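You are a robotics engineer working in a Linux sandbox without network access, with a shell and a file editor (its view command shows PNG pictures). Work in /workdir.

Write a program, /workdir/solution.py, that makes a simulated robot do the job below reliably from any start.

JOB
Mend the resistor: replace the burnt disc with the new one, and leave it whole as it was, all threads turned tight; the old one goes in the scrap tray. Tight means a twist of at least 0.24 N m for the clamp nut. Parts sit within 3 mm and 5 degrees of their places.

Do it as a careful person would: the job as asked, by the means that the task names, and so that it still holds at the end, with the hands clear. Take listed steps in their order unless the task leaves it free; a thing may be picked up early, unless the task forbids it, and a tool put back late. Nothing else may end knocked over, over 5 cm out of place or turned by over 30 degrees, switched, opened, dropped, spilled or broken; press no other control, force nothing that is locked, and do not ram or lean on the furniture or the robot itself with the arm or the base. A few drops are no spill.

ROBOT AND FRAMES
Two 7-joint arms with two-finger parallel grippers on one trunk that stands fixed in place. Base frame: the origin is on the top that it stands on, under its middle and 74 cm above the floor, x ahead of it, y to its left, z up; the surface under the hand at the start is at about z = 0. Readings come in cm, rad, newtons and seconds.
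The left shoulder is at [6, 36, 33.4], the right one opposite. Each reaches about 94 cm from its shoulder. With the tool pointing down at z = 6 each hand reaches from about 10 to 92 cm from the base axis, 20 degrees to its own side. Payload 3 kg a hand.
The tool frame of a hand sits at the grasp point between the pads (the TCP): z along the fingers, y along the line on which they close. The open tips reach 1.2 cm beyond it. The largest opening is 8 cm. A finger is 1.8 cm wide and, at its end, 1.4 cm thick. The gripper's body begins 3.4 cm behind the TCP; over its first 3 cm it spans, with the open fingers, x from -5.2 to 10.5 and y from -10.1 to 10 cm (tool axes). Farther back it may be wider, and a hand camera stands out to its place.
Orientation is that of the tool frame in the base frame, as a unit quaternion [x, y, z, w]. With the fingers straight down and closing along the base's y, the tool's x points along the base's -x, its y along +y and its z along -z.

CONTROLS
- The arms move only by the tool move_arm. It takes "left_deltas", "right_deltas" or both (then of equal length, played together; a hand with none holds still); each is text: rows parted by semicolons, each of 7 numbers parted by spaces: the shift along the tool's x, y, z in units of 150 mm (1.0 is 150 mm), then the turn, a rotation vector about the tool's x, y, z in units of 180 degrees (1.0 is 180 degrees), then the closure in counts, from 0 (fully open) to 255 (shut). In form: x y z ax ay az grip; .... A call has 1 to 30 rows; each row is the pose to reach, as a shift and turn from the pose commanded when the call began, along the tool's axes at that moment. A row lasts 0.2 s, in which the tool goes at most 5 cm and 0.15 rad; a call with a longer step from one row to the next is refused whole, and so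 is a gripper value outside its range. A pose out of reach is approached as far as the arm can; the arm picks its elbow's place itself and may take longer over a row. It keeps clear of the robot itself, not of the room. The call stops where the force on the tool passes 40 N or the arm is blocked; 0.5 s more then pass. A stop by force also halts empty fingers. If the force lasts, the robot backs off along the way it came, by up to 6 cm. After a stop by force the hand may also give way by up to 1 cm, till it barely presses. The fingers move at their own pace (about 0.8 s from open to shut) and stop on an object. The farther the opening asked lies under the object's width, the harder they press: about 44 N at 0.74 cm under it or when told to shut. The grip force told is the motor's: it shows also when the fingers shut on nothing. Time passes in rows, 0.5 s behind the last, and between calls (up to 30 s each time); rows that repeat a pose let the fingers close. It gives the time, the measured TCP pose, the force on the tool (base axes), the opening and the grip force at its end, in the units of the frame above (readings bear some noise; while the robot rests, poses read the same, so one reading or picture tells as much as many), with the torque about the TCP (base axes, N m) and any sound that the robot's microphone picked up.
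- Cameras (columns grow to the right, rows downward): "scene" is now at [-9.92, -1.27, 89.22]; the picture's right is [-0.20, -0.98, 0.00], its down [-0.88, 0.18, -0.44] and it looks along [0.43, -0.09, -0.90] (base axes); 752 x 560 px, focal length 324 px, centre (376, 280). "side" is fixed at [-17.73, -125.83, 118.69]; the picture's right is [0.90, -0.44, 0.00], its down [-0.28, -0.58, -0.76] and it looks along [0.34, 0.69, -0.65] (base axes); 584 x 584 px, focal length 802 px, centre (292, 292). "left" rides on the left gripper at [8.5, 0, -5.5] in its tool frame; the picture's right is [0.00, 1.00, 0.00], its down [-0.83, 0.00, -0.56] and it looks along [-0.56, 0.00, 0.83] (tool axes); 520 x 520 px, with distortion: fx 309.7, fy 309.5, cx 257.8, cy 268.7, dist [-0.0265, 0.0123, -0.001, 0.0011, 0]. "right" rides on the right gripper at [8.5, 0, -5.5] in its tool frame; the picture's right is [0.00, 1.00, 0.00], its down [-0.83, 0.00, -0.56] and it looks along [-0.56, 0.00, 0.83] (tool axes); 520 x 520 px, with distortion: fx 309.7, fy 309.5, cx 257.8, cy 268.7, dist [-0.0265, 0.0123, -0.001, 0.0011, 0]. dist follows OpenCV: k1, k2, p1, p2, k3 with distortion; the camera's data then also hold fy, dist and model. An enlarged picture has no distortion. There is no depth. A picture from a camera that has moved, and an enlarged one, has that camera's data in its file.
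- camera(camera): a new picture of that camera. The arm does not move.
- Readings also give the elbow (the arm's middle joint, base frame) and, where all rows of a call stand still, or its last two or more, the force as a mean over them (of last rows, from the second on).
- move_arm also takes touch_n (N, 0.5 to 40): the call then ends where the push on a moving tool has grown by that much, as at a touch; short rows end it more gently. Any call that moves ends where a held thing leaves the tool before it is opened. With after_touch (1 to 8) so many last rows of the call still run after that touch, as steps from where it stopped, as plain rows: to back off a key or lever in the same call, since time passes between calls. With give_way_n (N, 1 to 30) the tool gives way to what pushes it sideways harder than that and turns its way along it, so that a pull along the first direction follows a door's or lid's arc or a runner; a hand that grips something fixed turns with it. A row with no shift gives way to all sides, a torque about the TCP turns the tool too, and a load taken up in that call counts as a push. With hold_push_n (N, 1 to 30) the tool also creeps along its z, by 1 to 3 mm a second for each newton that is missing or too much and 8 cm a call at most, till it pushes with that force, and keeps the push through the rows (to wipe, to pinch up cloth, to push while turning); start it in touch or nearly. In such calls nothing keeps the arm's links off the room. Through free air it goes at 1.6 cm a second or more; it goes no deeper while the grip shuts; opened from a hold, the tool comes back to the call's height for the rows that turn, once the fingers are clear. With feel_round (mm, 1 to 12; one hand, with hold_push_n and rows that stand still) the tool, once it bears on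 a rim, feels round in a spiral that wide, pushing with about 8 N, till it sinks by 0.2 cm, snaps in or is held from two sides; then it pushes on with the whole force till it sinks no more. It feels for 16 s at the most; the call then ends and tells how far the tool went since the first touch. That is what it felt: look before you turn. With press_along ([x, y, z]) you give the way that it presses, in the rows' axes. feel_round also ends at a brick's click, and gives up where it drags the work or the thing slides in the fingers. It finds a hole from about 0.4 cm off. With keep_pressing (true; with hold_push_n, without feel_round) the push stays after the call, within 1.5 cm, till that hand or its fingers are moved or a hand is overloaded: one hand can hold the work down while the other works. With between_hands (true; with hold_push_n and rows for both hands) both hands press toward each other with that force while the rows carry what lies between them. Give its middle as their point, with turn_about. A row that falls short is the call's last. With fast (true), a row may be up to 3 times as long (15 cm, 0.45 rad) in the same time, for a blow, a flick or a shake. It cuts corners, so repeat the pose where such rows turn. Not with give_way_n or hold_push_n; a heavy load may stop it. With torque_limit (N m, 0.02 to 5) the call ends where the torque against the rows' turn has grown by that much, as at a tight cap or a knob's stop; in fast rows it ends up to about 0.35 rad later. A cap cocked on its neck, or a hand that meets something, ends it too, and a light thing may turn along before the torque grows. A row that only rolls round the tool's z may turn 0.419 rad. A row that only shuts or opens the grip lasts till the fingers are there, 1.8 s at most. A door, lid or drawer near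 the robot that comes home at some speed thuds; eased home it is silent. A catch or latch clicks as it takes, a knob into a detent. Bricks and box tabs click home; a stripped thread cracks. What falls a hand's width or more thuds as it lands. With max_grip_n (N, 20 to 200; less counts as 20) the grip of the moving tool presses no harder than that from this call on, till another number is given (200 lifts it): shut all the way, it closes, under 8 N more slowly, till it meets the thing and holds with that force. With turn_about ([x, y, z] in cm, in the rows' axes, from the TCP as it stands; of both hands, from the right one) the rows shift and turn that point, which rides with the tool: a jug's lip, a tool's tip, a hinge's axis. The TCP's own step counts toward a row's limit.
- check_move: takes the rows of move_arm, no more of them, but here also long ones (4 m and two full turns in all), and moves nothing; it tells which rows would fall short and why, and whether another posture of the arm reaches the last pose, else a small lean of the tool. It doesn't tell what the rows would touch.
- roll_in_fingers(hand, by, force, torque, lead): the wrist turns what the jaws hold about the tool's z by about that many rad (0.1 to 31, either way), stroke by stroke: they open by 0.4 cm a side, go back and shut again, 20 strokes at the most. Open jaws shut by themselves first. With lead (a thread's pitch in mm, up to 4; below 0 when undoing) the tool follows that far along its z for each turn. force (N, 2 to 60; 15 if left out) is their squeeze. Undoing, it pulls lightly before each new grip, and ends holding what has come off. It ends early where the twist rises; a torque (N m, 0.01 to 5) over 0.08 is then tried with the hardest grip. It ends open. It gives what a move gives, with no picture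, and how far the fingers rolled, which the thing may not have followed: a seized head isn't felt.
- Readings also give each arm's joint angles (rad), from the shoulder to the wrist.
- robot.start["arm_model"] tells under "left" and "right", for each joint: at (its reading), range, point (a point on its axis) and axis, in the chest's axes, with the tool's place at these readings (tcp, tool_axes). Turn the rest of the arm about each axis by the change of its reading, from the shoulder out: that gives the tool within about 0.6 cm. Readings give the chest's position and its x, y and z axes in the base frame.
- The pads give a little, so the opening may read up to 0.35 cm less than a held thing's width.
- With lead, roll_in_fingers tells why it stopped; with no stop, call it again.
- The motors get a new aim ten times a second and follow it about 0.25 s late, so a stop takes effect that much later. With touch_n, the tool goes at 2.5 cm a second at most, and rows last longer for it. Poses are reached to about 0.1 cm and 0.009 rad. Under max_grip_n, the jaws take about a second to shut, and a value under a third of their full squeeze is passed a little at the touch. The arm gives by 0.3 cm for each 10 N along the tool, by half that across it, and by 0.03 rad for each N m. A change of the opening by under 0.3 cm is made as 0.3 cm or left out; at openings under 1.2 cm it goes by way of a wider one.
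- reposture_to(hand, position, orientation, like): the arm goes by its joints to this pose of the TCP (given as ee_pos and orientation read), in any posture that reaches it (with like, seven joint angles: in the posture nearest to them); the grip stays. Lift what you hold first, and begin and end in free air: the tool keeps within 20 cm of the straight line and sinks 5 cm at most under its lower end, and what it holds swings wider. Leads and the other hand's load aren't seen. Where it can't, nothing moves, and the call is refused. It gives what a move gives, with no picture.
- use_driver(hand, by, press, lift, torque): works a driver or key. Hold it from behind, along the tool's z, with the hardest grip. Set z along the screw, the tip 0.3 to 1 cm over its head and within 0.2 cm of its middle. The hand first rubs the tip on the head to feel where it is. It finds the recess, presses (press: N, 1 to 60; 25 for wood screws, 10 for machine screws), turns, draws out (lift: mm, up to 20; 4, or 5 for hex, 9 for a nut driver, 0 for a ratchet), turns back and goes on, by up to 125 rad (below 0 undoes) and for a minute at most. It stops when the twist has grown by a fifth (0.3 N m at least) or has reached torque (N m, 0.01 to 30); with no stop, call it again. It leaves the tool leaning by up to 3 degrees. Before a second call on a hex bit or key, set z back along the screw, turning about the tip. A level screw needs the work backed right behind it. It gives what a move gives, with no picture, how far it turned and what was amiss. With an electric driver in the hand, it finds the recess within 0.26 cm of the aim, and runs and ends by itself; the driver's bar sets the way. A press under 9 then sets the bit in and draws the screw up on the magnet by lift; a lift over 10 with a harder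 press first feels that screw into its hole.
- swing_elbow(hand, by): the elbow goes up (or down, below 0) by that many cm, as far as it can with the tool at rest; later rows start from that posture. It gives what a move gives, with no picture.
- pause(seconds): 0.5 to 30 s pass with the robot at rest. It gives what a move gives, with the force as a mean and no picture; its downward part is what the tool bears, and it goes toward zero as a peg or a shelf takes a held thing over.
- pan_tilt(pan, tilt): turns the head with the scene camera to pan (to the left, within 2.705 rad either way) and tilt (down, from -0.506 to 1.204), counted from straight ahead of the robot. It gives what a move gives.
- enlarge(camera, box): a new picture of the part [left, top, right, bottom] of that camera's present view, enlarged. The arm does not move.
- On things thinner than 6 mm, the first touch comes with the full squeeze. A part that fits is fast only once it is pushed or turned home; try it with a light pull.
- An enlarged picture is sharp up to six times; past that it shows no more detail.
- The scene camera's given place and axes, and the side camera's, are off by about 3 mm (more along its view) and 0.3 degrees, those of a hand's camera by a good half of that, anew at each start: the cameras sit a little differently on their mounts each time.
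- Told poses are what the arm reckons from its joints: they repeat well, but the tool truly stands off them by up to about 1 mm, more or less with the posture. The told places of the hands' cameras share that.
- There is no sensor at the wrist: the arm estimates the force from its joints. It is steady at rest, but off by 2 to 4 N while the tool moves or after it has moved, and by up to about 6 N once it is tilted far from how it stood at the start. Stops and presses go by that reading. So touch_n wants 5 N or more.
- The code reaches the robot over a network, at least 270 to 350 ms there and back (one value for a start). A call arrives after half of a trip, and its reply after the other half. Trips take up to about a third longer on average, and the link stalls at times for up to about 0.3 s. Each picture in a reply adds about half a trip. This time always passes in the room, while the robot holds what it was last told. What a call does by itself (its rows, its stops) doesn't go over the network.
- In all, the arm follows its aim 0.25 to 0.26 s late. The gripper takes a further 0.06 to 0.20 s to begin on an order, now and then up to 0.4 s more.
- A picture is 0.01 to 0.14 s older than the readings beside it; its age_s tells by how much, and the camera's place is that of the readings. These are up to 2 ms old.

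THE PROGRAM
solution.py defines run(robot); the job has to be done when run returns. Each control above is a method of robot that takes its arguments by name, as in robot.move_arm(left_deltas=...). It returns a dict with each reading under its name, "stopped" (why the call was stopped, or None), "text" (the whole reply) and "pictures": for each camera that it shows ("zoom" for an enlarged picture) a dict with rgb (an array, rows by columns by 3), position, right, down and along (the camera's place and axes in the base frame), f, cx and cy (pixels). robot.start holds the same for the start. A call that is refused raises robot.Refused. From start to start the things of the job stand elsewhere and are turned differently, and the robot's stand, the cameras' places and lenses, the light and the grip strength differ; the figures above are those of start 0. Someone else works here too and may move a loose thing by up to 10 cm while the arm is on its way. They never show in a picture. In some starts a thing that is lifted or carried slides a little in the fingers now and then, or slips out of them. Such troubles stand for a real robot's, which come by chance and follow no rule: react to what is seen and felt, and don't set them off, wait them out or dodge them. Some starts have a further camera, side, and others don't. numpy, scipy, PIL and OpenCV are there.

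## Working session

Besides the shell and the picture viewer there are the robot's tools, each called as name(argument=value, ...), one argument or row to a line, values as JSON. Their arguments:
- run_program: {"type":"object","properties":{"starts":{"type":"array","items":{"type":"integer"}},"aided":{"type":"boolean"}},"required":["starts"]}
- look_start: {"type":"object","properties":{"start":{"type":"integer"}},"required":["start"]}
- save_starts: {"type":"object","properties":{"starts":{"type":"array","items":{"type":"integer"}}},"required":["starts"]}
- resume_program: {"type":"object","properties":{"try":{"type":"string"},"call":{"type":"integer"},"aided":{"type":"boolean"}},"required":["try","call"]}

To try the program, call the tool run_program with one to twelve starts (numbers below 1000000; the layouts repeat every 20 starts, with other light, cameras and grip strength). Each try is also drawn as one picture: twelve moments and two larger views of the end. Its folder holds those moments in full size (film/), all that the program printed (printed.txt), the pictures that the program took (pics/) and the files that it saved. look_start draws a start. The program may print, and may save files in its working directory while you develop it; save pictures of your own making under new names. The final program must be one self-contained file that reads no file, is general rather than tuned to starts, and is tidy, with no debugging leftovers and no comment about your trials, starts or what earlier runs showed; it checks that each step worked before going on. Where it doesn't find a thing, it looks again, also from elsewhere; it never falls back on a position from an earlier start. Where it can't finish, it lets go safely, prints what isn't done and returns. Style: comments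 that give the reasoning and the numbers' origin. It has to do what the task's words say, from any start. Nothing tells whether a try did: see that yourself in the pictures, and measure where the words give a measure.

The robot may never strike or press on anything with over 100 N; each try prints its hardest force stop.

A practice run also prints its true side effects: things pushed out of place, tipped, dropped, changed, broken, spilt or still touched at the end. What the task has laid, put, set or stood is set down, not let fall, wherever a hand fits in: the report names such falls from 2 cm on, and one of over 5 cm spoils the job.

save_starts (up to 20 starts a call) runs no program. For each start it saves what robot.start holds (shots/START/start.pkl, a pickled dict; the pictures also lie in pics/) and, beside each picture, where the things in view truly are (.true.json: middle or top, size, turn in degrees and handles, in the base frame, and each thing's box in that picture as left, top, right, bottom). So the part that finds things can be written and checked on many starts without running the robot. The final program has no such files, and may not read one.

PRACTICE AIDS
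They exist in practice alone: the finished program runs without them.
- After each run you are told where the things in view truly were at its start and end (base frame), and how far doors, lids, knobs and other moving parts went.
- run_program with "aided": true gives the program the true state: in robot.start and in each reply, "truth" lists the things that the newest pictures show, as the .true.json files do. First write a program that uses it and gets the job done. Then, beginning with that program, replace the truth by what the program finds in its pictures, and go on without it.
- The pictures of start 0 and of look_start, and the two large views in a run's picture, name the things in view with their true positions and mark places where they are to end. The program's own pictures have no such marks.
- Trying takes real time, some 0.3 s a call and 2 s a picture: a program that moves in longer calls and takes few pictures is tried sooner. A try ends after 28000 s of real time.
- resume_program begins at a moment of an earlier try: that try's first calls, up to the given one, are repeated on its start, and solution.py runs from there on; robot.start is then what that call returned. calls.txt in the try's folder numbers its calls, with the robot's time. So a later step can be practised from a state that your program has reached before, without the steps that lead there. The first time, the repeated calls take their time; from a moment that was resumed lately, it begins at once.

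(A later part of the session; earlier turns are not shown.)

```bash
cd /workdir && ls && wc -l src/* && cat src/e_job.py
```

```text
build.sh
drops.py
ed.py
foot.py
kin.py
lg.sh
lib0.py
mont.py
off.py
off_old.py
pics
pk.py
probe_print.py
pushes.py
runs
shots
solution.py
solution_043.py
src
src_018
src_022
src_029
src_034
src_037
src_038
src_039
src_042
src_054
src_056
src_059
start0
sub.py
t11.py
t44.py
t_109.py
t_224.py
t_att.py
t_att2.py
t_att3.py
t_att4.py
t_att5.py
t_att6.py
t_col.py
t_col2.py
t_mc.py
t_mc2.py
t_mc3.py
t_mc_old.py
t_push.py
t_seq.py
t_top.py
t_turn.py
t_up.py
tl.sh
tmp
tp.py
tr.py
tr.sh
ts.py
tv.py
  100 src/a_head.py
  291 src/b_vision.py
  155 src/c_plan.py
  188 src/d_arm.py
  696 src/e_job.py
   19 src/t_aim.py
   35 src/t_check.py
   12 src/t_escape.py
   16 src/t_fake.py
   26 src/t_feel.py
   44 src/t_flip.py
   12 src/t_high.py
   17 src/t_lock.py
   18 src/t_map.py
   28 src/t_pop.py
    6 src/t_press.py
   27 src/t_probe.py
   28 src/t_side.py
   15 src/t_twist.py
   81 src/z_dev.py
 1814 total


# ----------------------------------------------------------------------------------------------
# The job
# ----------------------------------------------------------------------------------------------

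HOME = np.array([36.0, 54.0, 44.0])   # of the left hand (the right opposite): off the head's view
MIDDLE = np.array([35.0, 0.0, 0.0])   # of the mat
PALM = 3.4          # from the TCP back to the gripper's body
LEAN = 37.0         # low on the rod the palm would hit its tip; leaning, it passes 5 mm behind it
TRAY_LEAN = 30.0    # steeper, so that the hand's ridge stays 1 cm over the tray's rim
FULL_LEAN = 45.0    # the most on the mat: the ridge stays 5 mm over it
BACK_LEAN = -30.0   # the same the other way, for the camera
FLOOR = 0.4         # of the tray and of the dish
HOVER = 7.0         # from this far over its goal the hand takes its last look
PLAY = 1.4          # the open fingers stand this much wider than the part
SLIDE = 1.6         # how far a part can slide down the fingers before it drops out
NEAR_ROBOT = 16.0   # nothing is set down at a smaller x: the arms' columns stand there
FOLDED = 37.0       # nearer than this to its shoulder, the arm's elbow is close to its stop
STRETCHED = 82.0    # farther than this from its shoulder, even the leaning hand does not get
PUSHED = 10.0       # how far somebody may move a loose thing
STACK_FIT = 0.5     # lower than GOOD_FIT: the rings have play, which costs a true fit many edges
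TRIES = 8           # of each step

# The least gap (cm) and leeway of the joints (rad) on a way. The narrow one, a last resort, uses up
# the margin round the stack. Where no leeway is asked, the robot's own check of the way decides.
ROOMY, CLEAR, NARROW = (0.8, 0.3), (0.0, -np.inf), (-0.8, -np.inf)

TIGHT = 0.24        # N m, as the job asks
TWIST_DOUBT = 0.1   # N m: how well the twist can be measured
NUT_PLAY = 0.9      # the fingers open by this much between two strokes
THREAD = 6 * PITCH  # the nut's way from where the thread takes to where it meets the plate
STROKE = 288.0      # degrees: what the wrist can turn, with 20 to spare at either end
FIRST_TURN = 160.0  # degrees: enough for the thread to hold the nut
BY_FEEL = 110.0     # degrees: more than the count of the turns can be out by
PUSH = 15.0         # N down on the nut: the loose foot then stands 0.7 N m instead of 0.45
LIGHT_PUSH = 10.0   # N: keeps the foot from rocking while the nut runs free


@dataclass(eq=False)
class Part:
    name: str
    kind: Kind
    where: str = "rod"           # or "mat" (the dish counts as that), "hand", "tray" or "lost"
    base: np.ndarray = None      # the spot that bears it on the mat, or where it was lost
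    axis: np.ndarray = field(default_factory=UP.copy)      # from its underside to its top
    raised: float = 0.0          # the nut, over its seat on the rod
    lean: float = 0.0            # of the hand that holds it level
    bad_yaws: tuple = ()         # from where the hand failed to get it or to see it

    @property
    def width(self):
        return 2 * self.kind.radius

    @property
    def ways_to_lie(self):
        """Its possible axes. A dropped nut may stay on its head, or on its side in any heading."""
        return [UP, -UP, *circle(1.0)[::2]] if self.kind is NUT else [UP]

    def squares_with(self, yaw):
        """Whether a hand of this yaw shuts across its axis, within half of a 15 degree step."""
        return abs(self.axis @ heading(yaw + 90)) < np.sin(np.radians(8))

    def hold(self, lean):
        """The TCP's place from its underside. A leaning finger's corner hangs 1.5 cm under it."""
        return UP * (max(self.kind.height - 0.3, 1.65) if lean else self.kind.hold)

    def lean_at(self, seat):
        """The lean that the hand needs to hold it at this height on the rod."""
        return 0.0 if seat + self.kind.hold + PALM > ROD_TOP + 0.5 else LEAN


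class Job:
    def __init__(self, robot):
        self.robot = robot
        self.arm, self.idle_arm = Arm(robot, "right"), Arm(robot, "left")
        self.head = View(robot.start["pictures"]["scene"])
        self.stack = [Part(name, kind) for name, kind in (      # the order that the leaflet shows
            ("lowest disc", DISC), ("lower fin", FIN), ("middle disc", DISC), ("upper fin", FIN),
            ("top disc", DISC), ("pressure plate", PLATE), ("clamp nut", NUT))]
        self.nut, self.new_disc = self.stack[-1], Part("new disc", DISC, "mat")
        self.parts = self.stack + [self.new_disc]
        self.rod = self.foot = self.tray = self.dish = self.leaflet = None
        self.bad_spots = []      # on the mat, where a part could not be set down or taken as wanted

    def mend(self):
        self.persist(self.get_ready)
        self.persist(self.calibrate)
        taken_off = []
        while not self.persist(self.burnt_is_on_top):
            taken_off.append(self.stack[-1])
            self.persist(self.bring, self.stack[-1], "mat")
        self.persist(self.bring, self.stack[-1], "tray")
        for part in [self.new_disc] + taken_off[::-1]:
            self.persist(self.bring, part, "rod")
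        self.persist(self.tighten)
        self.go_home()

    def get_ready(self):
        self.idle_arm.travel(Pose(HOME, 0.0))
        self.survey()

    def persist(self, step, *arguments):
        """Do a step. After a setback, see anew where everything stands, and go on from there."""
        for tried in range(TRIES):
            try:
                if tried:
                    self.free_the_hand()
                    self.survey()
                return step(*arguments)
            except Setback as setback:
                print(f"Setback: {setback}.")
        raise Trouble(f"a step failed {TRIES} times")

    def bring(self, part, goal):
        """Get a part to the mat, the tray or the rod, stage by stage from wherever it is."""
        for _ in range(TRIES):
            if part.where == goal:
                return
            if part.where == "lost":
                self.search(part)
            elif part.where == "rod":
                self.lift_off(part)
            elif part.where == "mat":
                self.pick_up(part, part.lean_at(self.top) if goal == "rod" else LEAN)
            else:
                {"mat": self.park, "tray": self.scrap, "rod": self.mount}[goal](part)
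        raise Setback(f"the {part.name} does not get to the {goal}")

    @property
    def held(self):
        return next((part for part in self.parts if part.where == "hand"), None)

    def free_the_hand(self):
        """Keep a part that is safely in the hand; else open, so as not to drag the resistor."""
        if part := self.held:
            point = self.arm.point
            at_rod = np.linalg.norm(flat(point) - self.rod) < 1.5 and point[2] < ROD_TOP + 1.3
            if at_rod or not self.arm.held_width:
                part.where, part.base = "lost", flat(point)
        if not self.held:
            self.arm.open(max(self.arm.opening, 2 * FIN.radius + PLAY))

    def go_home(self):
        """Take the hand out of the head's view, and the arm out of any awkward posture."""
        home = Pose(HOME * [1, -1, 1], 0.0, self.held.lean if self.held else 0.0)
        if self.arm.can_follow(self.arm.way_to(home)):
            self.arm.travel(home)
        else:
            self.arm.get_up()
        if self.arm.point[2] > TRAVEL - 2:
            self.arm.reposture(home)

    # ---- Knowing where things are ----

    def overviews(self, near, radius):
        """Pictures of this part of the mat: from the head, then from the hand in three places."""
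        self.go_home()
        reply = self.robot.enlarge(camera="scene", box=self.head.box_round(near, radius))
        yield View(reply["pictures"]["zoom"], gain=self.head.gain)
        for y in (-25.0, 0.0, 22.0):
            self.arm.travel(Pose(np.array([38.0, y, 40.0]), 0.0, LEAN))      # the camera looks down
            yield self.arm.look(near, radius)

    def survey(self):
        """Find the resistor, the tray, the dish and the leaflet."""
        wanted = {"resistor": box_marks(FOOT, "dark"), "tray": box_marks(TRAY, "red"),
                  "dish": box_marks(DISH, "white"), "leaflet": leaflet_marks()}
        found = {}
        for view in self.overviews(MIDDLE, 48.0):
            for name in list(wanted):
                *place, score = match_marks(view, wanted[name], MIDDLE, 55.0)
                if score > 0.35:
                    found[name] = place
                    del wanted[name]
            if not wanted:
                break
        else:
            raise Trouble(f"the {' and the '.join(wanted)} could not be found")
        self.foot = Solid(*found["resistor"], FOOT)
        self.tray = Solid(*found["tray"], TRAY, hollow=True)
        self.dish = Solid(*found["dish"], DISH, hollow=True)
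        self.leaflet = leaflet_solids(*found["leaflet"])
        self.arm.hurdles = self.leaflet[-1:]
        # What the hand camera has measured is kept, unless it is off by more than a survey can be.
        if self.rod is None or np.linalg.norm(self.rod - self.foot.centre) > 1.8:
            self.rod = self.foot.centre
        if self.new_disc.base is None:
            self.new_disc.base = self.dish.centre + FLOOR * UP

    def floor_under(self, point):
        if self.foot.level_gap(point) < 0:
            return FOOT[2]
        return FLOOR if min(self.dish.level_gap(point), self.tray.level_gap(point)) < 0 else 0.0

    def solids(self, but=None, stack=True):
        """All that the hand could knock against, except what it is after."""
        posts = [post(part.base, part.kind.radius, part.kind.height) for part in self.parts
                 if part.where == "mat" and part is not but]
        if stack:
            posts.append(post(self.rod, 3.5, 17.5))
        return [self.foot, self.tray, self.dish, *self.leaflet, *posts]

    @property
    def top(self):
        """The height at which the next part will lie on the rod."""
        return SEAT + sum(part.kind.height for part in self.stack)

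    def fit_stack(self, height_doubt=0.05):
        """Look at the stack: where it stands, if it is as it ought to be now; and the picture."""
        drums, rings, z = list(ROD), [], SEAT
        for part in self.stack:
            z += part.raised
            drums += [(r, z + low, z + high) for r, low, high in part.kind.drums]
            rings += [(r, z + height) for r, height in part.kind.rings]
            z += part.kind.height
        view = self.arm.look(self.rod + UP * (z - 1), 5.0)
        fit = fit_near(view, (drums, rings), self.rod, 2.0, height_doubt)[0]
        if fit.share < STACK_FIT:
            raise Setback("the stack is not where or as it should be")
        return fit.base, view

    def measure_rod(self):
        """Measure where the rod stands now: its foot is loose, and slides under small forces."""
        base, view = self.fit_stack()
        # The rings have 0.5 mm of play, so the stud's own tip tells best where the rod is.
        tip = refine(view, (ROD, STUD_TIP), flat(base), UP, 0.01)
        trusted = tip.share > GOOD_FIT and np.linalg.norm(flat(tip.base - base)) < 0.1
        self.rod = flat(tip.base if trusted and self.nut.where != "rod" else base)
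        return view

    def calibrate(self):
        """See the stack from opposite sides: the camera's error cancels in the mean of the two."""
        seen = []
        for turn in (90, 180, 0):
            self.arm.travel(Pose(self.rod + UP * TRAVEL, self.stroke_yaw + turn))
            seen.append((self.fit_stack(height_doubt=0.3)[0], self.arm.axes))
            self.rod = flat(seen[-1][0])
        self.rod = flat(seen[1][0] + seen[2][0]) / 2
        errors = np.array([(base - self.rod) @ axes for base, axes in seen])
        if np.ptp(errors[:, :2], axis=0).max() > 0.2:
            raise Setback("the resistor moved while it was measured")
        self.arm.camera_error = errors.mean(axis=0)

    def locate(self, part):
        """See from close by where and how the part lies, near its noted place."""
        near = flat(part.base) + UP * self.floor_under(part.base)
        view = self.arm.look(near + UP * part.kind.height / 2, part.kind.radius + 2.5)
        seen = sightings(view, part.kind, near, 2.4, part.ways_to_lie)
        if not seen:
            part.where = "lost"
            raise Setback(f"the {part.name} is not where it was")
        # The nut's outline fits nearly as well the wrong way up, but then 5 mm off the floor.
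        fit = max(seen, key=lambda fit: fit.share - abs(fit.base[2] - near[2]) / 3)
        part.base = fit.base if abs(fit.base[2] - near[2]) > 0.25 else flat(fit.base) + near[2] * UP
        part.axis = fit.axis
        on_red = view.share_of("red", part.base + circle(part.kind.radius + 0.6)) > 0.4
        part.where = "tray" if part.kind is BURNT and on_red else "mat"

    def search(self, part):
        """Find a part that slipped away or was moved: on the rod, near its last place, anywhere."""
        for near, reach in ((flat(part.base), 13.0), (MIDDLE, 45.0)):
            if np.linalg.norm(near - self.rod) < reach and self.fell_on_rod(part):
                return
            for view in self.overviews(near, reach + 3):
                for fit in sightings(view, part.kind, near, reach, part.ways_to_lie):
                    if self.may_be(part, fit, view):
                        part.where, part.base, part.axis = "mat", fit.base, fit.axis
                        return
        raise Setback(f"the {part.name} could not be found")

    def may_be(self, part, fit, view):
        """Whether a sighting from afar can be the lost part, and not another one or a chance fit.

        Of a tumbled nut's many outlines, one or another fits the foot or the leaflet's print.
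        """
        taken = any(np.linalg.norm(flat(fit.base - other.base)) < 2.0
                    for other in self.parts if other.where in ("mat", "tray"))
        credible = (fit.axis[2] > 0.5 or self.floor_under(fit.base) == FLOOR
                    or view.share_of("mat", fit.base + circle(part.width)) > 0.5)
< truncated lines 363-465 >
... self.hover_over_top()
            face = face_of(DISC, self.rod + UP * (self.top - DISC.height))
            if view.share_of("black", face) > 0.5:
                part.name, part.kind = "burnt disc", BURNT
        return part.kind is BURNT

    def close_on(self, part, pose):
        """Come straight down round a part, by feel, and grip it."""
        self.arm.move(pose.at_height(self.arm.point[2]))
        self.arm.feel_to(pose, TOUCH)
        if self.arm.point[2] - pose.point[2] > 0.3 or not self.arm.grip(part.width):
            part.bad_yaws += (pose.yaw,)
            raise Setback(f"the fingers did not get round the {part.name}")
        part.lean, part.bad_yaws = pose.lean, ()
        if part.axis[2] < 0.5:
            # A tumbled nut is set down tipped toward its collar, and falls the rest by itself: from
            # its head onto its side if tipped by 65 degrees, from there onto its collar by 23.
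            part.lean = FULL_LEAN if part.axis @ heading(pose.yaw) < -0.5 else BACK_LEAN
            part.axis = UP

    def lift_off(self, part):
        """Take the top part off the rod."""
        if part is self.nut:
            self.undo()
        else:
            # A fin overhangs the disc under it, so the pads can take in all of its rim.
            pose, _ = self.hover_over_top()
            self.close_on(part, pose.above(-0.4 if part.kind is FIN else 0.0))
        self.stack.pop()
        part.where = "hand"
        # Slowly and by feel, so that a ring that jams does not lift the resistor with it.
        clear = self.arm.pose.at_height(ROD_TOP + 0.5 + part.hold(part.lean)[2])
        if not self.arm.feel_to(clear, TOUCH + 2):
            raise Setback(f"the {part.name} sticks on the rod")

    def pick_up(self, part, wanted_lean):
        """Take a part from where it lies, with this lean if there is room for it. Look first."""
        axis, first = part.axis, FULL_LEAN if part.axis[2] < -0.5 else wanted_lean
        for room, lean in product((CLEAR, NARROW), (first, LEAN - wanted_lean, LEAN / 2)):
            if pose := self.best_of(self.grips(part, part.base, lean), part, "mat", room):
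                break
            self.bad_spots.append(part.base)
        else:
            part.where = "lost"
            raise Setback(f"the hand cannot get at the {part.name}")
        self.arm.opening = part.width + PLAY
        self.arm.travel(self.lookout(pose, "mat"))
        self.locate(part)
        # If it lies another way than it seemed to from afar, the grip has to be chosen anew.
        if part.where == "mat" and part.axis @ axis > 0.5 and part.squares_with(pose.yaw):
            self.close_on(part, pose.at(part.base + part.hold(pose.lean)))
            part.where = "hand"

    # ---- Putting ----

    def set_down(self, part, pose):
        """Lower the part till it touches, let go, and see that it lies there.

        One that has slid down the fingers touches early, and is best let go of at once.
        """
        self.arm.move(pose.above(HOVER), pose.above(3.5))
        self.arm.move(pose.above(0.8), touch_n=TOUCH)
        self.arm.move(pose.above(-0.8), step=0.2, touch_n=TOUCH)
        if self.arm.point[2] - pose.point[2] > SLIDE:
            raise Setback(f"something is in the way of the {part.name}")
        self.arm.open(part.width + PLAY)
        part.where, part.base = "lost", flat(pose.point)
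        self.arm.move(self.lookout(pose, "mat"))
        self.locate(part)

    def park(self, part, next_lean=None):
        """Set the held part on the mat, to be taken up with that lean or else the present one."""
        pose = self.free_spot(part, part.lean if next_lean is None else next_lean)
        spot, reach = flat(pose.point), part.kind.radius + 1.5
        self.bad_spots.append(spot)      # until it has proved good
        self.arm.travel(self.lookout(pose, "mat"))
        if self.arm.look(spot, reach + 1).share_of("mat", spot + grid(reach, 0.5)) < 0.85:
            raise Setback(f"something lies where the {part.name} was to go")
        self.set_down(part, pose)
        self.bad_spots.pop()

    def scrap(self, part):
        """Lay the burnt disc in the tray. That is so near the shoulder that the hand must lean."""
        if part.lean != LEAN:
            return self.park(part, LEAN)
        # Tipped by the steeper hand, the disc's edge hangs 3 mm lower. Near the tray's wall the
        # hand's ridge comes down outside the rim, so there the hand may keep its lean.
        middle = self.tray.centre + FLOOR * UP
        steep = [pose for ahead in (-1.5, 0.0, 1.5)
                 for pose in self.grips(part, middle + 0.3 * UP, TRAY_LEAN, ahead)]
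        pose = self.best_of(steep + self.grips(part, middle, LEAN, ahead=2.7), part, "tray")
        if pose is None:
            raise Setback("the hand cannot get at the tray")
        self.arm.travel(self.lookout(pose, "tray"))
        view = self.arm.look(self.tray.centre, 14.0)
        centre, yaw, score = match_marks(view, box_marks(TRAY, "red"), self.tray.centre, 4.0)
        shift = centre - self.tray.centre
        if score < 0.5 or np.linalg.norm(shift) > 2.5:
            raise Setback("the tray is not where it was")
        self.tray.centre, self.tray.yaw = centre, yaw
        self.set_down(part, pose.at(pose.point + shift))

    def measure_grip(self, part):
        """The held part's underside in the tool frame and the lean that makes it level.

        None if it has slid so far in the fingers that it had better be gripped anew.
        """
        pose, axes = self.arm.pose, self.arm.axes
        base = pose.point - part.hold(part.lean)
        view = self.arm.look(base + UP * part.kind.height / 2, part.kind.radius + 1.3)
        level = fit_near(view, part.kind.shape, base, 0.6, height_doubt=0.3)[0]
        tipped = refine(view, part.kind.shape, level.base, UP, 0.3, hinge=axes[:, 1])
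        fit = tipped if tipped.share > level.share + 0.05 else level
        tilt = np.degrees(np.arcsin(fit.axis @ heading(pose.yaw)))
        if fit.share < GOOD_FIT or abs(tilt) > 4 or np.linalg.norm(fit.base - base) > 0.7:
            return None
        return (fit.base - pose.point) @ axes, pose.lean - tilt

    def slide_on(self, goal, seat):
        """Lower the held part down the rod; True once it is felt to lie at the height of its seat.

        On the way it may catch on two ledges, the stud's tip and the sleeve's rim. It may also have
        slid a little in the fingers, so a stop that is nearer the seat than a ledge is the seat.
        """
        slack = min([0.8] + [(ledge - seat) / 2 for _, _, ledge in ROD if ledge > seat])
        for _ in range(4):
            if (self.arm.move(goal.above(-0.05), touch_n=TOUCH + 2)
                    and self.arm.move(goal.above(-0.8), step=0.2, touch_n=TOUCH)):
                return False      # nothing bears it
            if self.arm.point[2] - goal.point[2] < slack:
                return True
            self.arm.feel_for_hole()
            felt = flat(self.arm.point - goal.point)
            goal, self.rod = goal.at(goal.point + felt), self.rod + felt
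        return False

    def mount(self, part):
        """Put the held part on the rod. One camera measures both, so its errors cancel."""
        if part.lean != part.lean_at(self.top):
            return self.park(part, part.lean_at(self.top))
        pose = self.pose_at_rod(part, self.top)
        self.arm.travel(self.lookout(pose, "rod"))
        self.measure_rod()
        grip = self.measure_grip(part)
        if grip is None:
            return self.park(part)

        def with_underside_at(height, turn=0.0):
            level = Pose(self.rod, pose.yaw + turn, grip[1])
            return level.at(self.rod + UP * height - level.axes @ grip[0])

        self.arm.move(with_underside_at(ROD_TOP + 2.5))
        self.arm.move(with_underside_at(ROD_TOP + 0.4))      # a short move ends more exactly
        seat = self.top + (THREAD if part is self.nut else 0.0)
        seated = self.slide_on(with_underside_at(seat), seat)
        if seated and part is self.nut:
            seated = self.start_thread(with_underside_at)
        if not seated:
            self.arm.move(self.arm.pose.at_height(TRAVEL), touch_n=2 * TOUCH)
            raise Setback(f"the {part.name} did not go on the rod")
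        self.arm.open(part.width + PLAY)
        self.stack.append(part)
        part.where = "rod"
        if part is not self.nut:
            self.check_top()

    def check_top(self):
        """Rise, and see that the part last put on lies on the stack."""
        self.arm.move(self.arm.pose.at_height(TRAVEL))
        try:
            self.measure_rod()
        except Setback:
            part = self.stack.pop()
            part.where, part.base = "lost", self.rod
            raise

    # ---- The nut ----

    @property
    def stroke_yaw(self):
        """Where an undoing stroke begins, so that it lies midway in the wrist's range."""
        return self.arm.bearing(self.rod) - 106

    def round_nut(self, yaw):
        """Open the fingers, turn them back to this yaw, and centre them on the nut anew.

        Gripped 2 mm off the middle, the resistor would wobble and its foot walk round.
        """
        self.arm.opening, self.arm.held_width = self.nut.width + NUT_PLAY, 0.0
        self.arm.roll(yaw - self.arm.pose.yaw)
        with suppress(Setback):      # without a good fit, the last one has to do
            self.measure_rod()
        underside = self.top - NUT.height + self.nut.raised
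        self.arm.move(Pose(self.rod + UP * (underside + NUT.hold), yaw))

    def grip_nut(self):
        if not self.arm.grip(self.nut.width):
            raise Setback("the fingers did not find the nut")

    def holds_fast(self):
        """Try the nut with a light pull; the resistor weighs more than that."""
        return not self.arm.move(self.arm.pose.above(0.6), step=0.1, touch_n=TOUCH + 1)

    def undo(self):
        """Unscrew the nut stroke by stroke, and end holding it."""
        nut = self.nut
        self.close_on(nut, self.hover_over_top(self.stroke_yaw)[0])
        for _ in range(12):
            if not nut.raised:
                self.arm.press(PUSH)
                self.arm.roll(60.0, step=0.2)
            self.arm.press(LIGHT_PUSH)
            self.arm.roll(self.stroke_yaw + STROKE - self.arm.pose.yaw)
            self.arm.relax()
            nut.raised = min(nut.raised + PITCH * STROKE / 360, THREAD)
            if nut.raised == THREAD and not self.holds_fast():
                return
            self.round_nut(self.stroke_yaw)
            self.grip_nut()
        raise Setback("the nut does not come off")

    def start_thread(self, with_underside_at):
        """Give the nut on the stud a first turn; True if the thread then holds it."""
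        taking = self.top + THREAD
        # About the rod's axis, not the hand's: the nut may sit a little off the middle.
        turns = np.linspace(0, -FIRST_TURN, CALL_ROWS)[1:]
        self.arm.move(*[with_underside_at(taking, turn) for turn in turns], hold_push_n=5)
        self.nut.raised = THREAD - PITCH * FIRST_TURN / 360
        return self.holds_fast()

    def stroke(self, degrees, slow, **limit):
        """Grip the nut, screw it in while pressing down, and let go.

        Gives the twist that the nut stood at the end, or None if the limit ended the stroke.
        The reading errs by up to 0.35 N m with the wrist's angle, so the open hand's is taken off.
        """
        start = self.arm.pose.yaw
        if start - degrees < self.stroke_yaw:
            start = self.stroke_yaw + STROKE
        self.round_nut(start)
        self.grip_nut()
        self.arm.press(PUSH if slow else LIGHT_PUSH)
        free = self.arm.roll(-degrees, step=0.1 if slow else ROW_ROLL, **limit)
        self.nut.raised = max(self.nut.raised - PITCH * (start - self.arm.pose.yaw) / 360, 0.0)
        loaded = self.arm.reading("ft_torque")[2]
        self.arm.relax()      # or the hand would sink when the fingers open
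        self.arm.open(self.nut.width + NUT_PLAY)
        return loaded - self.arm.reading("ft_torque")[2] if free else None

    def comes_tight(self):
        """Turn on in steps of 12 degrees, each worth 0.13 N m; False if the nut still runs free.

        A reading is noisy, and drops where the pads slip over a corner of the knob. So the nut
        counts as tight once the readings' excess over the asked twist adds up to three doubts.
        """
        twists = np.empty(0)
        for _ in range(8):
            twists = np.append(twists, self.stroke(12.0, slow=True))
            if np.maximum(twists - TIGHT, 0).sum() > 3 * TWIST_DOUBT:
                return True
            if twists.mean() < TWIST_DOUBT:
                break
        return False

    def tighten(self):
        """Quick strokes bring the nut near the plate, slow ones onto it, short ones tighten it."""
        nut = self.nut
        may_bear = self.arm.point[2] > TRAVEL - 1      # the hand comes back after a setback
        if may_bear:
            self.close_on(nut, self.hover_over_top()[0])
        for _ in range(24):
            if may_bear and self.comes_tight():
                break
            left = 360 * nut.raised / PITCH - BY_FEEL
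            slow = left < 60
            # The limits lie under the twist that turns the foot; quick strokes read less steadily.
            degrees, limit = (140.0, 0.35) if slow else (min(STROKE, left), 0.5)
            twist = self.stroke(degrees, slow, torque_limit=limit)
            may_bear = twist is None or twist > TWIST_DOUBT
        else:
            raise Setback("the nut did not come tight")
        nut.raised = 0.0
        self.arm.move(self.arm.pose.at_height(TRAVEL))
        if not self.shows_on_rod(NUT, self.top - NUT.height):
            raise Setback("the nut is not down on the plate")

    # ---- Giving up ----

    def let_go(self):
        """Set down what is in the hand, where that can be done, and take the hand away."""
        try:
            self.free_the_hand()
            if self.held:
                self.park(self.held)
            self.go_home()
        except (Setback, Trouble, self.robot.Refused) as why:
            print(f"The hand could not be cleared: {why}.")

    def left_to_do(self):
        undone = [f"the {part.name} is not on the rod" for part in self.parts
                  if part.kind is not BURNT and part.where != "rod"]
        if not any(part.where == "tray" for part in self.parts):
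            undone.append("the burnt disc is not in the tray")
        return "; ".join(undone + ["the nut is not known to be tight"])


def run(robot):
    job = Job(robot)
    try:
        job.mend()
        print("The resistor is mended, and the burnt disc is in the scrap tray.")
    except (Setback, Trouble, robot.Refused) as why:
        job.let_go()
        print(f"Stopped: {why}. Not done: {job.left_to_do()}.")
```

```bash
cd /workdir && cat src/a_head.py src/d_arm.py && cat src/t_fake.py src/t_lock.py && cat build.sh
```

```text
"""Replace the burnt disc of the pulse resistor.

The nut is undone, the parts above the burnt disc are lifted off the rod and set on the mat, the
burnt disc goes into the scrap tray, and the new disc and the other parts go back in their order.
The head camera finds things to about a centimetre. The hand cameras then measure them to a few
tenths of a millimetre, by fitting each part's known outline to the edges in the picture.

Lengths are in cm, in the base frame. Angles of the tool (yaw, lean) are in degrees.
"""
from contextlib import suppress
from dataclasses import dataclass, field
from itertools import product

import cv2
import numpy as np
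from scipy.spatial.transform import Rotation

UP = np.array([0.0, 0.0, 1.0])


class Setback(Exception):
    """A step did not work; it is tried again after a new look at everything."""


class Trouble(Exception):
    """The job cannot go on."""


# ----------------------------------------------------------------------------------------------
# The things of the job. Sizes are those of the parts, as measured in close-up pictures.
# ----------------------------------------------------------------------------------------------

@dataclass(frozen=True)
class Kind:
    """A round part. Heights count from its underside."""
    radius: float
    height: float
    drums: tuple     # its solid body, as cylinders (radius, from height, to height)
    rings: tuple     # the circles that show as edges (radius, height)
    colour: str      # of its flat faces; the rims mirror the mat
    hold: float      # TCP height of an upright hand: the fingertips stay off what lies under it

    @property
    def shape(self):
        return self.drums, self.rings


BORE = 0.55
NUT = Kind(1.66, 1.9, ((1.0, 0.0, 0.5), (1.66, 0.5, 1.9)),      # a 12-sided knob on a collar
           ((0.41, 0.0), (1.66, 0.5), (1.66, 1.9), (0.41, 1.9)), "dark", 1.65)
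PLATE = Kind(2.0, 1.2, ((2.0, 0.0, 1.2),), ((2.0, 0.0), (2.0, 1.2), (BORE, 1.2)), "brass", 1.45)
FIN = Kind(2.72, 1.4, ((2.72, 0.0, 1.4),), ((2.72, 0.0), (2.72, 1.4), (BORE, 1.4)), "grey", 1.45)
DISC_BODY = ((2.2, 0.1, 2.1), (2.1, 0.0, 2.2))                  # its edges are chamfered by 1 mm
DISC_EDGES = ((2.2, 0.1), (2.2, 2.1), (2.1, 2.2), (BORE, 2.2))
DISC = Kind(2.2, 2.2, DISC_BODY, DISC_EDGES, "grey", 2.15)
BURNT = Kind(2.2, 2.2, DISC_BODY, DISC_EDGES, "dark", 2.15)

SEAT = 5.0                                            # the stack begins this high, on the insulator
ROD_TOP = 17.1
ROD = ((0.5, SEAT, 15.3), (0.36, 15.3, ROD_TOP))      # a sleeve, then an M8 stud
STUD_TIP = ((0.4, ROD_TOP - 0.12), (0.3, ROD_TOP))    # the two edges of its chamfer
PITCH = 0.125
FOOT, TRAY, DISH = (10.0, 13.0, 1.0), (12.0, 13.0, 3.0), (12.0, 13.0, 1.6)   # depth, width, height
LEAFLET = (13.5, 42.0, 26.5)                          # an A3 sheet that leans back by its depth
POLE = 4.0                                            # radius of the head's pole, at the origin
MAT_COLOUR = np.array([70.0, 100.0, 80.0])            # as the cameras show it in plain light


def unit(vector):
    return vector / np.linalg.norm(vector, axis=-1, keepdims=True)


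def heading(degrees):
    return np.array([np.cos(np.radians(degrees)), np.sin(np.radians(degrees)), 0.0])


def circle(radius):
    return radius * np.array([heading(degrees) for degrees in range(0, 360, 10)])


def turned(degrees):
    """The matrix of a turn about the upright."""
    return Rotation.from_rotvec(UP * np.radians(degrees)).as_matrix()


def flat(point):
    return np.array([point[0], point[1], 0.0])


def grid(reach, step):
    """Level offsets on a square grid, out to this reach."""
    line = np.arange(-round(reach / step), round(reach / step) + 1) * step
    x, y = np.meshgrid(line, line, indexing="ij")
    return np.stack([x.ravel(), y.ravel(), np.zeros(x.size)], axis=1)


def on_mat(points, radius):
    """Where a thing of this radius can lie: within the mat, and beside the robot's pole."""
    x, y = points[..., 0], points[..., 1]
    return (x > -5) & (x < 70) & (np.abs(y) < 58) & (np.hypot(x, y) > POLE + radius)


# ----------------------------------------------------------------------------------------------
# Moving
# ----------------------------------------------------------------------------------------------

ROW_SHIFT, ROW_TURN, ROW_ROLL = 4.5, 0.135, 0.4   # cm and rad: a little under the limits of a row
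CALL_ROWS = 23                                    # keeps the turn of one call under 180 degrees
TOUCH = 6.0                                       # N: above the 2 to 4 N by which the reading errs
GIVE = 0.03                                       # cm for each N along the tool
STILL = (0, 0, 0), (0, 0, 0)                      # a row without shift or turn


class Arm:
    """One arm with its gripper and hand camera."""

    def __init__(self, robot, side):
        self.robot, self.side, self.reply = robot, side, robot.start
        self.linkage = Linkage(robot.start, side)
        self.shoulder = self.linkage.model["point"][0]
        self.first_view = View(robot.start["pictures"][side])
        self.first_point, self.first_axes = self.point, self.axes
        self.first_angles = self.reading("joint angles")
        self.aim = self.point                # where the TCP is told to be; rows count from there
        self.camera_error = np.zeros(3)      # by this it sees things out of place (tool frame)
        self.camera_gain = self.first_view.gain
        self.opening = float(self.reading("gripper_width"))
        self.held_width = 0.0
        self.hurdles = []                    # solids as high as the leaflet

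    def reading(self, name):
        return np.array(self.reply[f"{self.side}_{name}"], float)

    @property
    def point(self):
        return self.reading("ee_pos")

    @property
    def axes(self):
        return Rotation.from_quat(self.reading("orientation")).as_matrix()

    def bearing(self, point):
        """The direction from the shoulder to a point, in degrees."""
        x, y, _ = point - self.shoulder
        return np.degrees(np.arctan2(y, x))

    @property
    def pose(self):
        """The measured pose. Its yaw counts on past 180 degrees: the last joint tells how far."""
        model, (_, across, along) = self.linkage.model, self.axes.T
        wrist = self.reading("joint angles")[6] * (model["axis"][6] @ model["tool_axes"][2])
        roughly = self.bearing(self.point) - np.degrees(wrist)
        yaw = roughly + (np.degrees(np.arctan2(-across[0], across[1])) - roughly + 180) % 360 - 180
        return Pose(self.point, yaw, np.degrees(np.arctan2(-along @ heading(yaw), -along[2])))

    def rows_to(self, poses):
        """These poses as rows: a shift in cm and a turn in rad, along the tool's present axes."""
        point, axes, turn, rows = self.aim, self.axes, np.zeros(3), []
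        for pose in poses:
            # Past half a turn, the rotation vector has to grow on instead of flipping over.
            short = Rotation.from_matrix(axes.T @ pose.axes).as_rotvec()
            long = short - 2 * np.pi * unit(short + 1e-12)
            turn = short if np.linalg.norm(short - turn) < np.linalg.norm(long - turn) else long
            rows.append(((pose.point - point) @ axes, turn))
        return rows

    def deltas(self, rows):
        closure = round(255 * max(1 - self.opening / 8, 0))
        lines = [" ".join(f"{n:.5f}" for n in (*np.divide(shift, 15), *np.divide(turn, np.pi)))
                 for shift, turn in rows]
        return {f"{self.side}_deltas": "; ".join(f"{line} {closure}" for line in lines)}

    def can_follow(self, poses):
        """Whether the joints allow this way, and it keeps clear of the robot itself."""
        return "fall short" not in self.robot.check_move(**self.deltas(self.rows_to(poses)))["text"]

    def play(self, rows, **options):
        """Run rows; True unless an asked touch or twist ended them."""
        self.reply = self.robot.move_arm(**self.deltas(rows), **options)
        self.aim = self.point
        if self.reading("gripper_width") < self.held_width - 0.8:
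            self.held_width = 0.0
            raise Setback("the part slipped out of the fingers")
        if self.reply["stopped"] and not options:
            raise Setback(f"the arm was stopped ({self.reply['stopped']})")
        return not self.reply["stopped"]

    def play_on_the_spot(self, rows, **options):
        """The same, but keeping count of the aim: a load holds the TCP up to 5 mm off it."""
        aim = self.aim + self.axes @ rows[-1][0]
        if free := self.play(rows, **options):
            self.aim = aim
        return free

    def move(self, *goals, step=ROW_SHIFT, **options):
        """Go straight through these poses; True unless an asked touch ended the move."""
        goals = list(goals)
        while goals:
            poses = [self.pose.at(self.aim)]
            while goals and len(poses) <= CALL_ROWS:
                last, goal, room = poses[-1], goals[0], CALL_ROWS + 1 - len(poses)
                turn = np.radians(np.hypot(goal.yaw - last.yaw, goal.lean - last.lean))
                shift = np.linalg.norm(goal.point - last.point)
                count = int(max(shift / step, turn / ROW_TURN)) + 1
                poses += [last.toward(goal, (row + 1) / count) for row in range(min(count, room))]
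                if count <= room:
                    goals.pop(0)
            if not self.play(self.rows_to(poses[1:]), **options):
                return False
            if not options and np.linalg.norm(self.point - poses[-1].point) > 1.0:
                raise Setback("the arm fell short of a pose")
        return True

    def feel_to(self, goal, touch_n):
        """Go there by feel; False if something bars the way. A single touch may be a misreading."""
        return any(self.move(goal, touch_n=touch_n) for _ in range(4))

    def way_to(self, goal):
        """Up, across over everything on the mat, and down; in steps short enough to be checked."""
        up, across = (pose.at_height(max(pose.point[2], TRAVEL)) for pose in (self.pose, goal))
        way = [up.toward(across, k / 8) for k in range(9)]
        for hurdle in self.hurdles:
            # The hand's body reaches 11 cm to the side, so it is up before it comes that near.
            gaps = hurdle.level_gap(np.array([pose.point for pose in way]))
            heights = np.interp(gaps, (12, 18), (OVERPASS, TRAVEL))
            way = [pose.at_height(max(pose.point[2], z)) for pose, z in zip(way, heights)]
        return way + [way[-1].toward(goal, 0.5), goal]

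    def travel(self, goal):
        self.move(*self.way_to(goal))

    def get_up(self):
        """Rise by feel; where the folded arm bars the way, step away from the shoulder first."""
        for _ in range(4):
            pose = self.pose
            untouched = self.move(pose.at_height(max(pose.point[2], TRAVEL)), touch_n=TOUCH)
            if self.point[2] > TRAVEL - 2:
                return
            if untouched:
                outward = heading(self.bearing(self.point))
                self.move(self.pose.at(self.point + 2 * outward), touch_n=TOUCH)

    def reposture(self, goal):
        """Go to this pose by the joints, in the posture that the arm began in, if it can."""
        with suppress(self.robot.Refused):
            self.reply = self.robot.reposture_to(
                hand=self.side, position=goal.point.tolist(), like=self.first_angles.tolist(),
                orientation=Rotation.from_matrix(goal.axes).as_quat().tolist())
            self.aim = self.point

    def roll(self, degrees, step=ROW_ROLL, **options):
        """Turn about the fingers' own direction; pointing down, above 0 is anticlockwise."""
        angle = np.radians(degrees)
        turns = np.linspace(0, -angle, int(abs(angle) / step) + 2)
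        return self.play_on_the_spot([((0, 0, 0), (0, 0, turn)) for turn in turns], **options)

    def press(self, force):
        """Bear down on what the upright hand holds, by aiming as much deeper as the arm gives."""
        self.play_on_the_spot([((0, 0, GIVE * (force - self.reading("force")[2])), (0, 0, 0))])

    def relax(self):
        """Stop pressing, by aiming at where the hand is."""
        self.move(self.pose)

    def feel_for_hole(self):
        """Press the held part straight down, and spiral round until it slides on."""
        down = (-UP @ self.axes).tolist()
        self.play([STILL, STILL], hold_push_n=8, feel_round=4, press_along=down)

    def open(self, width):
        self.opening, self.held_width = width, 0.0
        self.play_on_the_spot([STILL])

    def grip(self, width):
        """Shut the fingers; True if they stop on a thing of this width (the pads give a little)."""
        self.open(0.0)
        if -0.5 < self.reading("gripper_width") - width < 0.2:
            self.held_width = width
        return self.held_width > 0

    def look(self, point, radius):
        """An enlarged picture of what lies within this radius of a point."""
        as_at_first = self.first_point + self.first_axes @ ((point - self.point) @ self.axes)
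        box = self.first_view.box_round(as_at_first, radius)
        reply = self.robot.enlarge(camera=self.side, box=box)
        view = View(reply["pictures"]["zoom"], -self.axes @ self.camera_error, self.camera_gain)
        self.camera_gain = view.gain
        return view

def fake_arm(robot, opening):
    arm = Arm.__new__(Arm)
    arm.robot, arm.side, arm.reply = robot, "right", robot.start
    arm.opening, arm.held_width = opening, 0.0; arm.aim = arm.point
    class L: model = dict(point=np.array([[6, -36, 0.]]), axis=np.array([[0, 0, -1.]] * 7), tool_axes=np.array([[0, 0, -1.]] * 3))
    arm.linkage = L; arm.shoulder = L.model["point"][0]; arm.first_angles = np.array([0.012, -0.342, 0.003, 2.292, -0.002, 1.192, 0.016])
    return arm
def yaws(arm):
    T = arm.reply.get("truth") or []
    return [[t["yaw"] for t in T if t["name"] == n and abs(t["centre"][2] - z) < 0.5][:1] for n, z in (("clamp nut", 16.5), ("blue disc", 6.1))]
def fake_job(robot, opening, rod):
    job = Job.__new__(Job); job.robot = robot; job.arm = fake_arm(robot, opening)
    job.stack = [Part(n, k) for n, k in (("a", DISC), ("b", FIN), ("c", DISC), ("d", FIN), ("e", DISC), ("f", PLATE), ("clamp nut", NUT))]
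    job.nut = job.stack[-1]; job.parts = list(job.stack); job.rod = np.array(rod)
    return job

def run(robot):
    robot = _Proxy(robot)
    job = fake_job(robot, 0.0, [30.96, -5.54, 0]); arm = job.arm
    def state(tag):
        T = arm.reply.get("truth") or []
        _print(tag, [(t["centre"], t["yaw"], t["tilt"]) for t in T if t["name"] == "clamp nut" or (t["name"] == "blue disc" and t["centre"][2] < 7)],
               "z", arm.point[2], "Fz", arm.reading("force")[2], "Tz", arm.reading("ft_torque")[2], (arm.reply["stopped"] or "")[:20])
    state("begin")
    p0 = arm.pose
    _print(job.holds_fast()); state("pull")
    for k in range(3):
        arm.move(p0.above(0.3)); arm.open(4.2); arm.move(p0); state("dropped 3 mm"); arm.grip(3.32)
        _print(job.holds_fast()); state("pull")
    arm.move(p0, touch_n=6); arm.open(4.2); arm.move(p0); state("set down"); arm.grip(3.32)
    arm.press(10); arm.roll(12.0, step=0.1); arm.relax(); state("undo 12")
    _print(job.holds_fast()); state("pull")
#!/bin/bash
cd /workdir
cat src/a_head.py src/b_vision.py src/c_plan.py src/d_arm.py src/e_job.py > solution.py
[ "$1" = dev ] && cat src/z_dev.py >> solution.py
python3 -c "import ast;ast.parse(open('/workdir/solution.py').read())" && wc -l solution.py
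```

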